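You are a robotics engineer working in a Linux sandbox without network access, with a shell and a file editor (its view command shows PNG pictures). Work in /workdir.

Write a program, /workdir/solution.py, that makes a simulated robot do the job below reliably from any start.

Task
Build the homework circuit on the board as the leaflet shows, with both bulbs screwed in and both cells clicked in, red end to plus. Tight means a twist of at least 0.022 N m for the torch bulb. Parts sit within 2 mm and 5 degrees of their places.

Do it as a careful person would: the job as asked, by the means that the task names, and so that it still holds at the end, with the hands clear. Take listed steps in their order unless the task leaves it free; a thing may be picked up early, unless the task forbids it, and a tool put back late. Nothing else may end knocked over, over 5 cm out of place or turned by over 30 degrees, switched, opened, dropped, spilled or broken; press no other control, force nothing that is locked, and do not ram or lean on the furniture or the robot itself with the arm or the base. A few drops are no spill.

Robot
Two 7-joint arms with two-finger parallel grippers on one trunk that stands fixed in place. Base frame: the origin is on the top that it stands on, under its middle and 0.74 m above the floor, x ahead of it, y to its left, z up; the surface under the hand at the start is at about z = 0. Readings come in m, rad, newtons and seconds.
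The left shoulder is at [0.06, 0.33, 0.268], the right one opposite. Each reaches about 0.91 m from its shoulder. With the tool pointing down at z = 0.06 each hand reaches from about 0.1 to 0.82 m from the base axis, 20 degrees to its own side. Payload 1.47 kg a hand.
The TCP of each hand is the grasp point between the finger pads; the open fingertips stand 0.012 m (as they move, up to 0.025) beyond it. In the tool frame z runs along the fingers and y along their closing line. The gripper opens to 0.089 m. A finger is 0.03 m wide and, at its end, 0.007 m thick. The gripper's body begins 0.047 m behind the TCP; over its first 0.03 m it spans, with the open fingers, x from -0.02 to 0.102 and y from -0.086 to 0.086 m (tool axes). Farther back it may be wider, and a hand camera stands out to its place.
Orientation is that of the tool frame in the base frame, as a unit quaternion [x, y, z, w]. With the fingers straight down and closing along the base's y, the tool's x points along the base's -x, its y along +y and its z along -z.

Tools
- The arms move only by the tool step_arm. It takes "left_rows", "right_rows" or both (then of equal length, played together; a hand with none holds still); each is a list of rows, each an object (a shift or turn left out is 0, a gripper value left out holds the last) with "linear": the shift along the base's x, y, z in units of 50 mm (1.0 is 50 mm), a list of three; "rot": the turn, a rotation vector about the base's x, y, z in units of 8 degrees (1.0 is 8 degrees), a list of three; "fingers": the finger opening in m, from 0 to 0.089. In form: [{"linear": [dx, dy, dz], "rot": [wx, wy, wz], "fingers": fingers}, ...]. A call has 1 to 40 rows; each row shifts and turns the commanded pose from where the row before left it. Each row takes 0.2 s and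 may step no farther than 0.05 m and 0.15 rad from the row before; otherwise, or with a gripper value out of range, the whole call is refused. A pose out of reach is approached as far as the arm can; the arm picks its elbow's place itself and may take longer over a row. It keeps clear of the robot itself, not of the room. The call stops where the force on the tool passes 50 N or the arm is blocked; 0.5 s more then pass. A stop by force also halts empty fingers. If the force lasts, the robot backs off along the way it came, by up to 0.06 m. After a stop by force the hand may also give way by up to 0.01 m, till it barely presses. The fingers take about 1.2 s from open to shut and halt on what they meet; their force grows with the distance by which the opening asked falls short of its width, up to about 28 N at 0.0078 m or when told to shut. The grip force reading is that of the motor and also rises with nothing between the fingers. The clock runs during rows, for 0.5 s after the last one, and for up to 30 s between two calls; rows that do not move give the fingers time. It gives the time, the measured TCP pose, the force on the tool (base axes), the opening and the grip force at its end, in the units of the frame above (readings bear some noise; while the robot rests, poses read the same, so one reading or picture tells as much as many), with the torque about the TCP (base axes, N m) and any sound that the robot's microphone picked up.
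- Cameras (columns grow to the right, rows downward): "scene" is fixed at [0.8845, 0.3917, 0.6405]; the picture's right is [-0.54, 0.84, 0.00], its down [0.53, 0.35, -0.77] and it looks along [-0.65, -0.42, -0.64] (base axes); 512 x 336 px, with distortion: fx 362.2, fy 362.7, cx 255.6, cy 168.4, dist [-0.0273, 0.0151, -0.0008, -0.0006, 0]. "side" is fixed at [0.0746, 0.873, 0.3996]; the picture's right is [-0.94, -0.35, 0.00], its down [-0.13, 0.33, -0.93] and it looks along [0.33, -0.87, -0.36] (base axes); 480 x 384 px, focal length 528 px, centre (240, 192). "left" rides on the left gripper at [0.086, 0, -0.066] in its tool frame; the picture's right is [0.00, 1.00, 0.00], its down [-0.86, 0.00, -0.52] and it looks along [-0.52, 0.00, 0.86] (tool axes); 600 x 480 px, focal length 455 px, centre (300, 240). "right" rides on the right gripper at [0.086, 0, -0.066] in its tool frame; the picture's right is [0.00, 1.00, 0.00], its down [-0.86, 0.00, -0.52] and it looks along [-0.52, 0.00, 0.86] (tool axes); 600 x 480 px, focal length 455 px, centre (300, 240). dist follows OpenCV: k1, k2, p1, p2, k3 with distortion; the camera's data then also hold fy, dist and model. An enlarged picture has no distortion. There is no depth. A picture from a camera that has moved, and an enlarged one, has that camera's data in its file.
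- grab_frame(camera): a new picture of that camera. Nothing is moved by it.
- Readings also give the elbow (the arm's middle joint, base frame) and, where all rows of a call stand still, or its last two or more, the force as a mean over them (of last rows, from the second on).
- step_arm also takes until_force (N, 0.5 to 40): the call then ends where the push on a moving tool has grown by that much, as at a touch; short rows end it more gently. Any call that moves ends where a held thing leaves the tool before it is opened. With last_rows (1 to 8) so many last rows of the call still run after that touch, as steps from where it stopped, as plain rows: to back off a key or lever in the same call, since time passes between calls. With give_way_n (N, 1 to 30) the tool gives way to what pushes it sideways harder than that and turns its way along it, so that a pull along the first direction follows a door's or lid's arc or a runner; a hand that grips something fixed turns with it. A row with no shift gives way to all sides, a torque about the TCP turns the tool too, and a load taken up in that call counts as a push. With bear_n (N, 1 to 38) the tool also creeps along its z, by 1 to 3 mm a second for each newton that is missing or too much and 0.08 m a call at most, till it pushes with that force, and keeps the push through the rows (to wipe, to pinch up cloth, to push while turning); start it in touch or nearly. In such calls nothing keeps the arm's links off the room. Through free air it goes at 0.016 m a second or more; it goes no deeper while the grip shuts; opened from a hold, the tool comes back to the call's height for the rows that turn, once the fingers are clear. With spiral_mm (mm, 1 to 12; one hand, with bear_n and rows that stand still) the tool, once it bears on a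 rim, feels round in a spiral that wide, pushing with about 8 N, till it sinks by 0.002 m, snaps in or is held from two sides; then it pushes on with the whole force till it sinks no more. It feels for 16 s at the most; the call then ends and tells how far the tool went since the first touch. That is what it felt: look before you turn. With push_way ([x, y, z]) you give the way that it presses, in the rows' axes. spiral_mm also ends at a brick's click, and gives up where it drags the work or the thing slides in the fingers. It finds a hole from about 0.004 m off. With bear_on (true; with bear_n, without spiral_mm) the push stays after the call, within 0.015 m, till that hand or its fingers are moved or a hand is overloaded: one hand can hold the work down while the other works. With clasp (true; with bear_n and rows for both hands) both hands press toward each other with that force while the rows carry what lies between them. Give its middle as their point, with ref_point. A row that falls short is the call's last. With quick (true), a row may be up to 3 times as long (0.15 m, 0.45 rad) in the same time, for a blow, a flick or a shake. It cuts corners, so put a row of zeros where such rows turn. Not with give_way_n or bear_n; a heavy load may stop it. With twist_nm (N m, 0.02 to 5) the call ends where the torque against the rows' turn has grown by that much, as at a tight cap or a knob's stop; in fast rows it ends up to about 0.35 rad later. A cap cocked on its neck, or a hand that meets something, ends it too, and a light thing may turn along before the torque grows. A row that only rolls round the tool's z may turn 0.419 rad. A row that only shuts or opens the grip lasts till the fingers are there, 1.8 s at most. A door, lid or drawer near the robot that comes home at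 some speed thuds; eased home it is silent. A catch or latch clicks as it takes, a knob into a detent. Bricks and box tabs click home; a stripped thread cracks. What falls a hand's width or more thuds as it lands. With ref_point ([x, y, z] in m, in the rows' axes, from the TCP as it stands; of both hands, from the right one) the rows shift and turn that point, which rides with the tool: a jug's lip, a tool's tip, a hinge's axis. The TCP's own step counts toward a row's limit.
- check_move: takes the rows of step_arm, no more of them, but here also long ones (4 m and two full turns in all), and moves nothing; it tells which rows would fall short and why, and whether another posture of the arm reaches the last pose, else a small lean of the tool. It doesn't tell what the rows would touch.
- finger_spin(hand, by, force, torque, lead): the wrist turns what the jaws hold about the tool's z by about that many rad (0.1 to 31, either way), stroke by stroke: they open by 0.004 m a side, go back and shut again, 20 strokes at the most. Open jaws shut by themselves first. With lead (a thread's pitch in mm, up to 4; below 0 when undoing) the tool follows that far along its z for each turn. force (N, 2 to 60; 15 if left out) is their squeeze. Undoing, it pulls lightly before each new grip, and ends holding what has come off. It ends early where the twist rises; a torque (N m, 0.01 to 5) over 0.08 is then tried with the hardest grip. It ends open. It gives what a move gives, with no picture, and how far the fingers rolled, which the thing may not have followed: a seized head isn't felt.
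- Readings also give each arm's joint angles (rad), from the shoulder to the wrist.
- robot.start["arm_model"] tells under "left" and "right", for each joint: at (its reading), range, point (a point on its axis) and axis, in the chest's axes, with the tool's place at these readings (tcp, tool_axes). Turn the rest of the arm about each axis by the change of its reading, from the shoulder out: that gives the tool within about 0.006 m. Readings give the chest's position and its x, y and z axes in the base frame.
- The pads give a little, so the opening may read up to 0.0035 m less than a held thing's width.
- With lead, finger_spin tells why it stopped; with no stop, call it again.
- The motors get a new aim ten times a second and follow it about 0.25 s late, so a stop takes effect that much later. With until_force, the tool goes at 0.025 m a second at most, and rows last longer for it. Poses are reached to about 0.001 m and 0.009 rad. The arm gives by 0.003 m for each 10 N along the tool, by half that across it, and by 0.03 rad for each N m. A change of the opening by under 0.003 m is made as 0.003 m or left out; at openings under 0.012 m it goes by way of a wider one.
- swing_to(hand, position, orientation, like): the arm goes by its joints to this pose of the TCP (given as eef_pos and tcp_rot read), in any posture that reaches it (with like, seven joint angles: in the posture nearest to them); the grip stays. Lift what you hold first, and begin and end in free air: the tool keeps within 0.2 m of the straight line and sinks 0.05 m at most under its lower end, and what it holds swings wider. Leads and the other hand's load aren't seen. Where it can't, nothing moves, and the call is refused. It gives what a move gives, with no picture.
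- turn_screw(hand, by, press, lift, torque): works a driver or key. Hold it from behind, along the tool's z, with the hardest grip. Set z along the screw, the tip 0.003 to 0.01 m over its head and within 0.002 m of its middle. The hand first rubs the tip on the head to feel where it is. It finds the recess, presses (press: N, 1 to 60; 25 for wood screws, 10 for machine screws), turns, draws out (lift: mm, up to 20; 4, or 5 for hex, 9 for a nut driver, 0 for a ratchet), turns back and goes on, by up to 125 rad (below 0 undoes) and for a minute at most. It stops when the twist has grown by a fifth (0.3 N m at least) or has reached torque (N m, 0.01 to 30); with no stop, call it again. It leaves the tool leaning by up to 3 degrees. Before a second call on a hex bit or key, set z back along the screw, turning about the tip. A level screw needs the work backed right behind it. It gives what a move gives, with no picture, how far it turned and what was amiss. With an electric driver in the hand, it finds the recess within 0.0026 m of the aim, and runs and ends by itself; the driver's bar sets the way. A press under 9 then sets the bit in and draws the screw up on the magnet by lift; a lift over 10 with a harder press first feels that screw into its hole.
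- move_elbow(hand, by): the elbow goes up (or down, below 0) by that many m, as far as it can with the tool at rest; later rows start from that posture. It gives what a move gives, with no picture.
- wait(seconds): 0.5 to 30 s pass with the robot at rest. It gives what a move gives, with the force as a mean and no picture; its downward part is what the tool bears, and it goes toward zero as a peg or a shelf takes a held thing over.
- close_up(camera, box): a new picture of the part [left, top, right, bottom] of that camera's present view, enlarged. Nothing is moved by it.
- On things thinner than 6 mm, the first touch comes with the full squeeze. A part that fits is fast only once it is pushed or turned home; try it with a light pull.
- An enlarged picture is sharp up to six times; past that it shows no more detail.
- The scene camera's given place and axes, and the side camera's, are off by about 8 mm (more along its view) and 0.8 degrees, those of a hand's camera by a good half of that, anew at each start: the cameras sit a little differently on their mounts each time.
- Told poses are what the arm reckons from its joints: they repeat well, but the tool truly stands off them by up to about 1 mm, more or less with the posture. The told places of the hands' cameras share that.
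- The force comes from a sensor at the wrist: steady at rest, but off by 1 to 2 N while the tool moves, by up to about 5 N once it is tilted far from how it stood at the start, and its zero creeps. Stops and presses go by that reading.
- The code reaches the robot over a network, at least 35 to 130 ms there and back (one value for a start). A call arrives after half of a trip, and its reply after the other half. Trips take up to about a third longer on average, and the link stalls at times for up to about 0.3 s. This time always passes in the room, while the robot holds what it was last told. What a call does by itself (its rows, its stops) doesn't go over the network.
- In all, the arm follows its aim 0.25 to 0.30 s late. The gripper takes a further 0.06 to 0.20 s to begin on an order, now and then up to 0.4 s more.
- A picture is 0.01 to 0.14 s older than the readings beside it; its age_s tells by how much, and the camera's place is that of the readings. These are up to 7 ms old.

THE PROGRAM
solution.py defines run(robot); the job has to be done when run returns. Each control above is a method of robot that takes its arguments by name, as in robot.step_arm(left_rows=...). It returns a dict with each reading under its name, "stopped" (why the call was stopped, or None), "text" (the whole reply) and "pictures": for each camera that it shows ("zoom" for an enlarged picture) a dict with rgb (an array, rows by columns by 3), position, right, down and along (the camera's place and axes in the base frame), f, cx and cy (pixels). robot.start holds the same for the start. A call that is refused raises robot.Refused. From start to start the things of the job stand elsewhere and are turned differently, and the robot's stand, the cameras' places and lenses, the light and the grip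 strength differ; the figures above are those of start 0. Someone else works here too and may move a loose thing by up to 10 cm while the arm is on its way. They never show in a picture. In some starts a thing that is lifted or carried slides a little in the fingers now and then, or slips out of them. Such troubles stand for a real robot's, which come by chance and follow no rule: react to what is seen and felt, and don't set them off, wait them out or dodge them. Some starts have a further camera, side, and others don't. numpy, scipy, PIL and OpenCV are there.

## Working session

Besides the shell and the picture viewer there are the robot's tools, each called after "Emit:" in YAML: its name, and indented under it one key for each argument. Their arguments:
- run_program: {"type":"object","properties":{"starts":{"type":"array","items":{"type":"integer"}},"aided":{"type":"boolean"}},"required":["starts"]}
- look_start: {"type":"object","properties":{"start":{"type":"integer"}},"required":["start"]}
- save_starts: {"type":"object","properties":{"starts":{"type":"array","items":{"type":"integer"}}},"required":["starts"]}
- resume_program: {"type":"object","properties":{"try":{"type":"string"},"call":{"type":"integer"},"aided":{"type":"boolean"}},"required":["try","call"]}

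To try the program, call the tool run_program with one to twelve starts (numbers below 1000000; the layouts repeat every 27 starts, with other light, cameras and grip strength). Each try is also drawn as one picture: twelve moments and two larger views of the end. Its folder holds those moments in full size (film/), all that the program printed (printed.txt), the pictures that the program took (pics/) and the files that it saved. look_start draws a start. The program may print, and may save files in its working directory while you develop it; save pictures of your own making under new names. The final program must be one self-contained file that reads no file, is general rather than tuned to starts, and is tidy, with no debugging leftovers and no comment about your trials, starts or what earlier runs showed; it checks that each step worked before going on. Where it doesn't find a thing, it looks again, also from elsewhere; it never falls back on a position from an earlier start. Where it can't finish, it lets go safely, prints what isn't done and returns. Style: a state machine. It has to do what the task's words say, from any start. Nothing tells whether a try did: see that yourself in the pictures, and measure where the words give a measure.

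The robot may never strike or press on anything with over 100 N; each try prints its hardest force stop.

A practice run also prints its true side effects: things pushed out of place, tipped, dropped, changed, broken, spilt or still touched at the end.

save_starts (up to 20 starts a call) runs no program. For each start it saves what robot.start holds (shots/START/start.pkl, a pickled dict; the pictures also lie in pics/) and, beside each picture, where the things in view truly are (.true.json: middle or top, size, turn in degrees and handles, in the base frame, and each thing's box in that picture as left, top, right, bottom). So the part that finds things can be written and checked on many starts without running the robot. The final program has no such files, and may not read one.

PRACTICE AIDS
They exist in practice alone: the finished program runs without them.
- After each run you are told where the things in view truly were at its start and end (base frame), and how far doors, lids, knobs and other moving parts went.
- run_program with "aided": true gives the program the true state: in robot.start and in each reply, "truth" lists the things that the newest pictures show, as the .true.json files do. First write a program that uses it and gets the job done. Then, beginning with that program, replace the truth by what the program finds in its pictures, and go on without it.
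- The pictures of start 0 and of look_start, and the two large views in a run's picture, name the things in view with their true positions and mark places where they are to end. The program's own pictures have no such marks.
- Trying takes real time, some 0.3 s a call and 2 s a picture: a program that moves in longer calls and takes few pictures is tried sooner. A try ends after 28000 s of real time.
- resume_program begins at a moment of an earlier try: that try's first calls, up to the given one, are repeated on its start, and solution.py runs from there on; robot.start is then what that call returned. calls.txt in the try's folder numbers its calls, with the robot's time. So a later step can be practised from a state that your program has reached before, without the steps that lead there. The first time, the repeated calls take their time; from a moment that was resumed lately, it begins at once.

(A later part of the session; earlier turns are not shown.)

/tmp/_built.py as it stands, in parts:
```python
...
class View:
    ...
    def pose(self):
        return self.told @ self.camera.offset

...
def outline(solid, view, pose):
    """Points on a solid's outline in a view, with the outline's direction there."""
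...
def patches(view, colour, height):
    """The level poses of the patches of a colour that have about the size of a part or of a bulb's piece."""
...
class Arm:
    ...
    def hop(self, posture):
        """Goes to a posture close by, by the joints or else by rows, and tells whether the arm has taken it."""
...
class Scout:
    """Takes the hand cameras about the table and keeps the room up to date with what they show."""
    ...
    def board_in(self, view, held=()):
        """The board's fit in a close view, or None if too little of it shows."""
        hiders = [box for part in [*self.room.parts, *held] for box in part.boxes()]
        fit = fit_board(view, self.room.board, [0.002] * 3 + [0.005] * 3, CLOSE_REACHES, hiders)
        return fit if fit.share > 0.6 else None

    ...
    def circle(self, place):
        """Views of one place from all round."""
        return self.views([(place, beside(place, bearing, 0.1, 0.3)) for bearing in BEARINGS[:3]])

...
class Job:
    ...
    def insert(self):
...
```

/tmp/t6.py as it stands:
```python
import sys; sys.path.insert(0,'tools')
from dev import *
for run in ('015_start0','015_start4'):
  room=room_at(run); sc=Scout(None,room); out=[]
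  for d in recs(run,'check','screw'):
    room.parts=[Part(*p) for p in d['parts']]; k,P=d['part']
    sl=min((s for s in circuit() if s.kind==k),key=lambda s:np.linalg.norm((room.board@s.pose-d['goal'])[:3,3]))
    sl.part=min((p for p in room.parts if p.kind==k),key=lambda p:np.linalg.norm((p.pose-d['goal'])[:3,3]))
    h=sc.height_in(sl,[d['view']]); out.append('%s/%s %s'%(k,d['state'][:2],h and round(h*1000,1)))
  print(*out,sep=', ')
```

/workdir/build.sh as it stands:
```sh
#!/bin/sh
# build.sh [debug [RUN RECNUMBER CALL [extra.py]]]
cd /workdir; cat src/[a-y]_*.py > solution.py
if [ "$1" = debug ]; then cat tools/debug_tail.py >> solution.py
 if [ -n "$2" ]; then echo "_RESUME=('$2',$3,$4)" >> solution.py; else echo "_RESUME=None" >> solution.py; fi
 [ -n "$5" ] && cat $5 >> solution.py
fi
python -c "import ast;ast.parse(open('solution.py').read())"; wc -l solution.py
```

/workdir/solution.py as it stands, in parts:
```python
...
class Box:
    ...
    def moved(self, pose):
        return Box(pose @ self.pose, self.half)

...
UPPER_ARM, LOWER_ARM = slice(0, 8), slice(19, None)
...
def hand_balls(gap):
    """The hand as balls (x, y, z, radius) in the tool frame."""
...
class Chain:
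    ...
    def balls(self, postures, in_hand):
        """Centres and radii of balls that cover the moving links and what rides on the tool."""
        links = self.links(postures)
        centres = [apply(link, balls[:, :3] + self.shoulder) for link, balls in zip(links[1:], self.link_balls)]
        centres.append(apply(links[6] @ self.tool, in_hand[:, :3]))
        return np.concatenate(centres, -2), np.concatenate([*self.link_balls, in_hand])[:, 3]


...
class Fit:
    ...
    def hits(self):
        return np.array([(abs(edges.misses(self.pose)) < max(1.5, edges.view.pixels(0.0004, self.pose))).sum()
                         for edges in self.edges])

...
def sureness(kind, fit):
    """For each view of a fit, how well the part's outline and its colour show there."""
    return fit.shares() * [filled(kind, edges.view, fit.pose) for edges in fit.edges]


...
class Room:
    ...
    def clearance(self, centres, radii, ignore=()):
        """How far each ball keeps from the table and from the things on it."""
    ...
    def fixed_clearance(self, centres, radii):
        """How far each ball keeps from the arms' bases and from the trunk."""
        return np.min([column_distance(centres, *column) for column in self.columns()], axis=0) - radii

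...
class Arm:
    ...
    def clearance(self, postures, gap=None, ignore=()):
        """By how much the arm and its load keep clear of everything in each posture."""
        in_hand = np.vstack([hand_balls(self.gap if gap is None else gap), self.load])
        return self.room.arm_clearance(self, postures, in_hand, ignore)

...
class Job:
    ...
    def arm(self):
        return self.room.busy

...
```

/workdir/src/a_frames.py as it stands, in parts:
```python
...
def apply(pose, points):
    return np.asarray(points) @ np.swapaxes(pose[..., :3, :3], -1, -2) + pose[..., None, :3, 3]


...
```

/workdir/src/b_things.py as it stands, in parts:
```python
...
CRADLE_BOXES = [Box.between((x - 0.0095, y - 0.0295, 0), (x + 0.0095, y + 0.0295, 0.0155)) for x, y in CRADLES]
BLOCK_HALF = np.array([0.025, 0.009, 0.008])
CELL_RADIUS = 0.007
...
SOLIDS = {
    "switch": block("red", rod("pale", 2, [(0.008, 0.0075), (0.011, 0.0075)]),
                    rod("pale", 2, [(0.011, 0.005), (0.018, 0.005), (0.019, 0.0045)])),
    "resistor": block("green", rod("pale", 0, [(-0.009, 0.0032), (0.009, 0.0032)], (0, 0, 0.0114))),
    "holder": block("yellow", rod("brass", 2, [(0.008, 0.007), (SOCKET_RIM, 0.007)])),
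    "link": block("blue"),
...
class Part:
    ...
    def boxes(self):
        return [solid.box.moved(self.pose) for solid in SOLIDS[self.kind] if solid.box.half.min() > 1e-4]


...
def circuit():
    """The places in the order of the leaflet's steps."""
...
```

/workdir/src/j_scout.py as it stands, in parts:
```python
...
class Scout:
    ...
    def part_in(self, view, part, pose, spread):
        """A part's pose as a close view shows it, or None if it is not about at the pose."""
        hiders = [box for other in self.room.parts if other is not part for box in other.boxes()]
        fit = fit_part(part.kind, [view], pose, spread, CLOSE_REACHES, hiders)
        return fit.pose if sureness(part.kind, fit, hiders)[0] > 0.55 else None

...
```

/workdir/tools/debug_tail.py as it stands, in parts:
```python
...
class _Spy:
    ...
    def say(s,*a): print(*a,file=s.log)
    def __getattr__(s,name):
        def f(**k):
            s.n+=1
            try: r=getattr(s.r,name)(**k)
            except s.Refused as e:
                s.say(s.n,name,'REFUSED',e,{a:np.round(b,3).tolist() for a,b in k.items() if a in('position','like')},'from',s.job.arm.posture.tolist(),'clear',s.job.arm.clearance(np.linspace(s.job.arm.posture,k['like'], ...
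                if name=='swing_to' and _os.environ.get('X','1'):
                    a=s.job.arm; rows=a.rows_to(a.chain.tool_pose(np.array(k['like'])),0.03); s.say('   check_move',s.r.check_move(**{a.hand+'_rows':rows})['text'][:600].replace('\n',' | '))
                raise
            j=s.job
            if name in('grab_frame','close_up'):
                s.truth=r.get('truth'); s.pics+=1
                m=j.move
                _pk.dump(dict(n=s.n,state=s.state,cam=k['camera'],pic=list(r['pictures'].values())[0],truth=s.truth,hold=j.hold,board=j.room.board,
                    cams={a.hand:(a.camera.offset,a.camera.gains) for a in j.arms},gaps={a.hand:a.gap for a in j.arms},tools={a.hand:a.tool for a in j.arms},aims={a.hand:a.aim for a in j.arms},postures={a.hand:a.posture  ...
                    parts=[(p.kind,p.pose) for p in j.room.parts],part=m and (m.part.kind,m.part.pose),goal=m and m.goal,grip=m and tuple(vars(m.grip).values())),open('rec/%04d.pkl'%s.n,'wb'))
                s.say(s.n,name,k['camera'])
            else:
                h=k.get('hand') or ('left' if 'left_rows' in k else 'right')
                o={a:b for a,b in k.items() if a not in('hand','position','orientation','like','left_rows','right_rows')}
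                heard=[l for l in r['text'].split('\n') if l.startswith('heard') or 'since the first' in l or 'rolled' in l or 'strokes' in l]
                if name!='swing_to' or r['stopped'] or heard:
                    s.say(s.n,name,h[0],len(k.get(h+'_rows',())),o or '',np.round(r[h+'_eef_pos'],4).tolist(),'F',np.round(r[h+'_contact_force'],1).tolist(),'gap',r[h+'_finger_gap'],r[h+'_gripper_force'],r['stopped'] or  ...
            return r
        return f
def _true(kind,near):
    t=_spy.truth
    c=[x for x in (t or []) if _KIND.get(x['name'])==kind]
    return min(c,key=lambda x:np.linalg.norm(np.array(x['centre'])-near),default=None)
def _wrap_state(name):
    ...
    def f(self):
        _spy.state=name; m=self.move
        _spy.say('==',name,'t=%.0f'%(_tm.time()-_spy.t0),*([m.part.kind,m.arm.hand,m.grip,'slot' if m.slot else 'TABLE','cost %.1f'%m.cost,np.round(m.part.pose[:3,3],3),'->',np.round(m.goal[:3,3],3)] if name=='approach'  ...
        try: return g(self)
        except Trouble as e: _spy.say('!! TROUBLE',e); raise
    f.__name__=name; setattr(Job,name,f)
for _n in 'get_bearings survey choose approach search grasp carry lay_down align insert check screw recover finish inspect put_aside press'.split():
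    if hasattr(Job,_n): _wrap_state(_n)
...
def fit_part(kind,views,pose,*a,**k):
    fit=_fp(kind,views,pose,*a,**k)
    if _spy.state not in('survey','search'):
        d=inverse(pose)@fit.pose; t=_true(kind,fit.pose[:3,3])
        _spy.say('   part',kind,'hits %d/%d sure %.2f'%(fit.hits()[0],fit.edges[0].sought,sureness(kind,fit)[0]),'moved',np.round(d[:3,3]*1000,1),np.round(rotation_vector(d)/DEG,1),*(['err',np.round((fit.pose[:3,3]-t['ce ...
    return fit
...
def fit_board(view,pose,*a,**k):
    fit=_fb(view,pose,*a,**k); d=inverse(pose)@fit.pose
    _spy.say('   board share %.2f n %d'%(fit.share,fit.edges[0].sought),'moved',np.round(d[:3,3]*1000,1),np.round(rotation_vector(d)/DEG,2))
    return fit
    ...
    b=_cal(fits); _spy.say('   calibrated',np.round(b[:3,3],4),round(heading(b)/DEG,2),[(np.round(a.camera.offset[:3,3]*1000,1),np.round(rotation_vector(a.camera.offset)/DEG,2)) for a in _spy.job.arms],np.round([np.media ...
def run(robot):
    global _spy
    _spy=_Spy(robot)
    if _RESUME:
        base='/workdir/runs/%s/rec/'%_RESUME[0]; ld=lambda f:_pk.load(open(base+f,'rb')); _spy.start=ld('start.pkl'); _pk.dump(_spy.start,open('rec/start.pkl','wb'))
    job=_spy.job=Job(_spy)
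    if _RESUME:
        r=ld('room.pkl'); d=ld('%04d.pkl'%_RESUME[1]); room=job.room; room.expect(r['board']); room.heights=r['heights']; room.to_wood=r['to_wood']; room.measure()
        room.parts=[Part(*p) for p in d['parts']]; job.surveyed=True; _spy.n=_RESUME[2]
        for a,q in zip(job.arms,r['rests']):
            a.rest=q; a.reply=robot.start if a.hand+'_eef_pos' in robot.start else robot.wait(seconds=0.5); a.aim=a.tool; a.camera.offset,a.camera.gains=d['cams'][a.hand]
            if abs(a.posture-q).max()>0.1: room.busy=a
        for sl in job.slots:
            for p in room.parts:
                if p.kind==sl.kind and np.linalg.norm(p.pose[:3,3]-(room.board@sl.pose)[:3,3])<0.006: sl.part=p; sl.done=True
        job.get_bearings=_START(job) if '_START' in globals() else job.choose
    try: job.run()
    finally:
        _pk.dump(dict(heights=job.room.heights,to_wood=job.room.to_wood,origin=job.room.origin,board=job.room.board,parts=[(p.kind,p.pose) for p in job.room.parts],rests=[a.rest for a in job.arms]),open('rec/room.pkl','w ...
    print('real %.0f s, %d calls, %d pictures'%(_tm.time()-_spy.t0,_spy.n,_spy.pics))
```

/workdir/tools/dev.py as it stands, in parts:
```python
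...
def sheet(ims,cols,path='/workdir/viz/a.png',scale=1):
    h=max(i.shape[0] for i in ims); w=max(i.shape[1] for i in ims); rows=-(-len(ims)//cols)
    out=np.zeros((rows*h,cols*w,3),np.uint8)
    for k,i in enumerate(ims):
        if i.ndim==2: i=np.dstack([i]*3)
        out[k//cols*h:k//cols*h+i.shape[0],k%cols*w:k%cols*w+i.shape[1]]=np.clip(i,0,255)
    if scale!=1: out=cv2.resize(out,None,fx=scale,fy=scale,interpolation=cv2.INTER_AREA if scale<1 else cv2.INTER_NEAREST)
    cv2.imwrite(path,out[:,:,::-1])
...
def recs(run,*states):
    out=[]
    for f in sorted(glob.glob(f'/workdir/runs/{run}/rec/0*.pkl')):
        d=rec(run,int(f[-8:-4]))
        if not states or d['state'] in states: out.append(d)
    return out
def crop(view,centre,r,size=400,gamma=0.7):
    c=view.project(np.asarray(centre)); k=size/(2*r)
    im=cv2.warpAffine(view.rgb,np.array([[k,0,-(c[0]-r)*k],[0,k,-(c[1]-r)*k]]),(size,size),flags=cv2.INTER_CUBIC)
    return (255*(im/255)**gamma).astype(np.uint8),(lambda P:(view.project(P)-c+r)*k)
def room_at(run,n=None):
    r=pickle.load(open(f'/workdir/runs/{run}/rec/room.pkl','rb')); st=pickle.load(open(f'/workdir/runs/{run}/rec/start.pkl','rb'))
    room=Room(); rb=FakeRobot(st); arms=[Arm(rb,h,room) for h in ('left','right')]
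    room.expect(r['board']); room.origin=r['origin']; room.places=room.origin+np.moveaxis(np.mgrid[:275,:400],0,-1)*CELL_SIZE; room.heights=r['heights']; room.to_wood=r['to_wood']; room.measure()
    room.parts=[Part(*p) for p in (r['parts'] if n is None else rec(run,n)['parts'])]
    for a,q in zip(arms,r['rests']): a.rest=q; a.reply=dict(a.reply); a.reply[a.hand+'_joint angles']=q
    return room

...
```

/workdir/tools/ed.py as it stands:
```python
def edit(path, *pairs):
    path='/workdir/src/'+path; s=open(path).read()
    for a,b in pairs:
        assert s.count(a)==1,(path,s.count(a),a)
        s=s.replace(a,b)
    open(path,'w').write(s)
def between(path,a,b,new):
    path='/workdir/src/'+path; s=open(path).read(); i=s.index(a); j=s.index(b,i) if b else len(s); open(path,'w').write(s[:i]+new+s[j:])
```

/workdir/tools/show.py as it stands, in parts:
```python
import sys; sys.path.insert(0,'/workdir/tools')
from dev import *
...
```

```bash
cd /workdir && cat > /tmp/t7.py <<'E'
import sys; sys.path.insert(0,'tools')
from dev import *
ims=[]
for run in ('015_start0','015_start4'):
  room=room_at(run); sc=Scout(None,room); out=[]
  for d in recs(run,'check'):
    k,P=d['part']
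    if k!='cell': continue
    room.parts=[Part(*p) for p in d['parts']]; v=d['view']; fit=sc.board_in(v)
    sl=min((s for s in circuit() if s.kind==k),key=lambda s:np.linalg.norm((room.board@s.pose-d['goal'])[:3,3]))
    seat=fit.pose@sl.pose
    im,px=crop(v,seat[:3,3],125,420)
    for so in SOLIDS['cell']:
        for p in px(apply(seat,outline(so,v,seat)[0])): cv2.circle(im,tuple(p.round().astype(int)),1,(0,255,0),-1)
    ims.append(im); print([t for t in d['truth'] if 'cell' in t['name']],seat[:3,3])
sheet(ims,4)
E
python /tmp/t7.py
```

```text
[{'name': 'red-tipped cell', 'centre': [0.385, 0.02, 0.023], 'size': [0.05, 0.014, 0.014], 'yaw': -90.0, 'tilt': 11, 'foot_top_z': [0.015, 0.031]}, {'name': 'red-tipped cell', 'centre': [0.191, -0.071, 0.007], 'size': [0.05, 0.014, 0.014], 'yaw': -132.0, 'tilt': 11, 'foot_top_z': [-0.001, 0.015]}, {'name': 'bulb and cell rack', 'centre': [0.388, -0.247, 0.007], 'size': [0.112, 0.09, 0.013], 'yaw': -82.0, 'tilt': 0, 'foot_top_z': [0.0, 0.013]}] [0.385 0.019 0.023]
[{'name': 'red-tipped cell', 'centre': [0.385, 0.02, 0.023], 'size': [0.05, 0.014, 0.014], 'yaw': -90.0, 'tilt': 11, 'foot_top_z': [0.015, 0.031]}, {'name': 'red-tipped cell', 'centre': [0.385, 0.09, 0.023], 'size': [0.05, 0.014, 0.014], 'yaw': -90.0, 'tilt': 4, 'foot_top_z': [0.016, 0.031]}] [0.385 0.09  0.022]
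[{'name': 'red-tipped cell', 'centre': [0.385, -0.08, 0.023], 'size': [0.05, 0.014, 0.014], 'yaw': -90.0, 'tilt': 9, 'foot_top_z': [0.015, 0.031]}, {'name': 'red-tipped cell', 'centre': [0.239, -0.386, 0.007], 'size': [0.05, 0.014, 0.014], 'yaw': 146.0, 'tilt': 0, 'foot_top_z': [0.0, 0.014]}, {'name': 'bulb and cell rack', 'centre': [0.336, -0.347, 0.007], 'size': [0.112, 0.09, 0.013], 'yaw': -83.0, 'tilt': 0, 'foot_top_z': [0.0, 0.013]}] [ 0.385 -0.079  0.023]
[{'name': 'red-tipped cell', 'centre': [0.385, -0.08, 0.023], 'size': [0.05, 0.014, 0.014], 'yaw': -90.0, 'tilt': 9, 'foot_top_z': [0.015, 0.031]}, {'name': 'red-tipped cell', 'centre': [0.385, -0.01, 0.023], 'size': [0.05, 0.014, 0.014], 'yaw': -90.0, 'tilt': 21, 'foot_top_z': [0.014, 0.032]}] [ 0.385 -0.01   0.023]
```

View /workdir/viz/a.png

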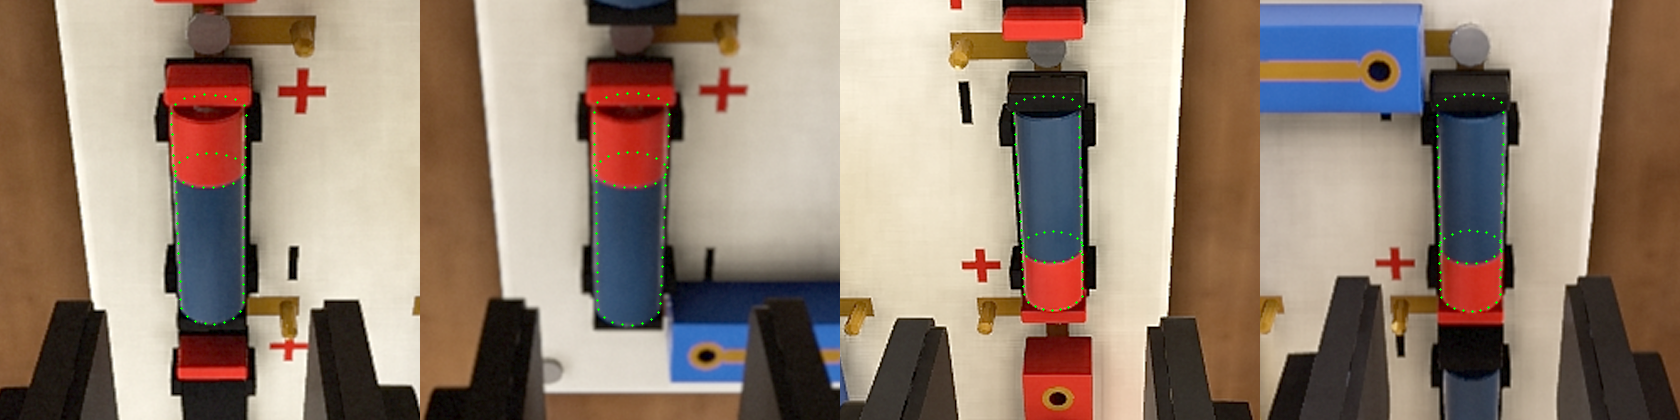

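```bash
cd /workdir && python - <<'E'
import sys; sys.path.insert(0,'/workdir/tools')
from ed import *
edit('b_things.py',('''BLOCK_HALF =''','''CRADLE_WALLS = [Box.between((x - 0.0085, y + end * 0.026, 0), (x + 0.0085, y + end * 0.0295, 0.016))
                for x, y in CRADLES for end in (-1, 1)]
BLOCK_HALF ='''))
edit('j_scout.py',('''for box in other.boxes()]
        fit = fit_part(part.kind''','''for box in other.boxes()]
        hiders += [box.moved(self.room.board) for box in CRADLE_WALLS]
        fit = fit_part(part.kind'''))
s=open('/workdir/tools/debug_tail.py').read()
a=s.index("                if name=='swing_to' and _os"); b=s.index("                raise\n")
s=s[:a]+s[b:]
s=s.replace("""'clear',s.job.arm.clearance(np.linspace(s.job.arm.posture,k['like'],5)).round(3) if 'like' in k else '')""","""'self',_selfroom(s.job.arm,k['like']) if 'like' in k else '')""")
s=s.replace("""                if name!='swing_to' or r['stopped'] or heard:""","""                if name=='swing_to':
                    sr=_selfroom(j.arm,k['like']); dq=abs(r[h+'_joint angles']-np.array(k['like'])).max()
                    if min(sr)<0.018 or dq>0.1: s.say(s.n,'swing',h[0],np.round(k['position'],3),'self',sr,'dq %.2f'%dq)
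                if name!='swing_to' or r['stopped'] or heard:""")
s=s.replace("def _true(","""def _selfroom(arm,q):
    c,r=arm.chain.balls(np.array([q]),hand_balls(arm.gap)); c=c[0]
    d=np.linalg.norm(c[LOWER_ARM,None]-c[UPPER_ARM],axis=-1)-r[LOWER_ARM,None]-r[UPPER_ARM]
    return [round(float(x),3) for x in (arm.room.fixed_clearance(c[4:],r[4:]).min(),d.min())]
def print(*a,**k):
    import builtins
    if 'file' not in k: _spy.say('>>',*a)
    builtins.print(*a,**k)
def _true(""")
s=s.replace("put_aside press'","put_aside press make_room let_down'")
s=s.replace("""        try: return g(self)
        except Trouble as e: _spy.say('!! TROUBLE',e); raise
""","""        if name=='choose' and not _os.path.exists('rec/room.pkl'): _dump_room(self)
        return g(self)
""")
s=s.replace("""        _pk.dump(dict(heights=job.room.heights,to_wood=job.room.to_wood,origin=job.room.origin,board=job.room.board,parts=[(p.kind,p.pose) for p in job.room.parts],rests=[a.rest for a in job.arms]),open('rec/room.pkl','wb'))
""","""        _dump_room(job)
""")
s=s.replace("def run(robot):","""def _dump_room(job): _pk.dump(dict(heights=job.room.heights,to_wood=job.room.to_wood,origin=job.room.origin,board=job.room.board,parts=[(p.kind,p.pose) for p in job.room.parts],rests=[a.rest for a in job.arms]),open('rec/room.pkl','wb'))
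_hi=Scout.height_in
def _height_in(self,slot,views):
    h=_hi(self,slot,views); _spy.say('   height',slot.kind,h and round(h*1000,1)); return h
Scout.height_in=_height_in
def run(robot):""")
s=s.replace("if _spy.state not in('survey','search'):","if _spy.state not in('survey','search','inspect'):")
s=s.replace("""    _spy.say('   board share""","""    if _spy.state not in('inspect',): _spy.say('   board share""")
s=s.replace("'hits %d/%d sure %.2f'%(fit.hits()[0],fit.edges[0].sought,sureness(kind,fit)[0])","'hits %d/%d sure %.2f'%(fit.hits()[0],fit.edges[0].sought,sureness(kind,fit,*a[2:3])[0])")
open('/workdir/tools/debug_tail.py','w').write(s)
E
python /tmp/t6.py; ./build.sh debug; python -m pyflakes solution.py 2>/dev/null | head
```

```text
switch/ch -0.7, resistor/ch -0.4, holder/ch -0.5, holder/ch -0.8, link/ch -1.4, link/ch -1.1, link/ch -0.9, link/ch -1.2, link/ch -0.6, cell/ch -0.0, cell/ch 1.4, bulb/sc 3.8, bulb/ch 0.8, bulb/sc 4.2, bulb/ch 0.4
switch/ch -0.7, resistor/ch -0.2, holder/ch -0.3, holder/ch -0.2, link/ch -0.4, link/ch -0.5, link/ch -0.4, link/ch -0.6, link/ch -0.6, cell/ch 0.0, cell/ch 0.2, bulb/sc 3.9, bulb/ch 0.4
1996 solution.py
```

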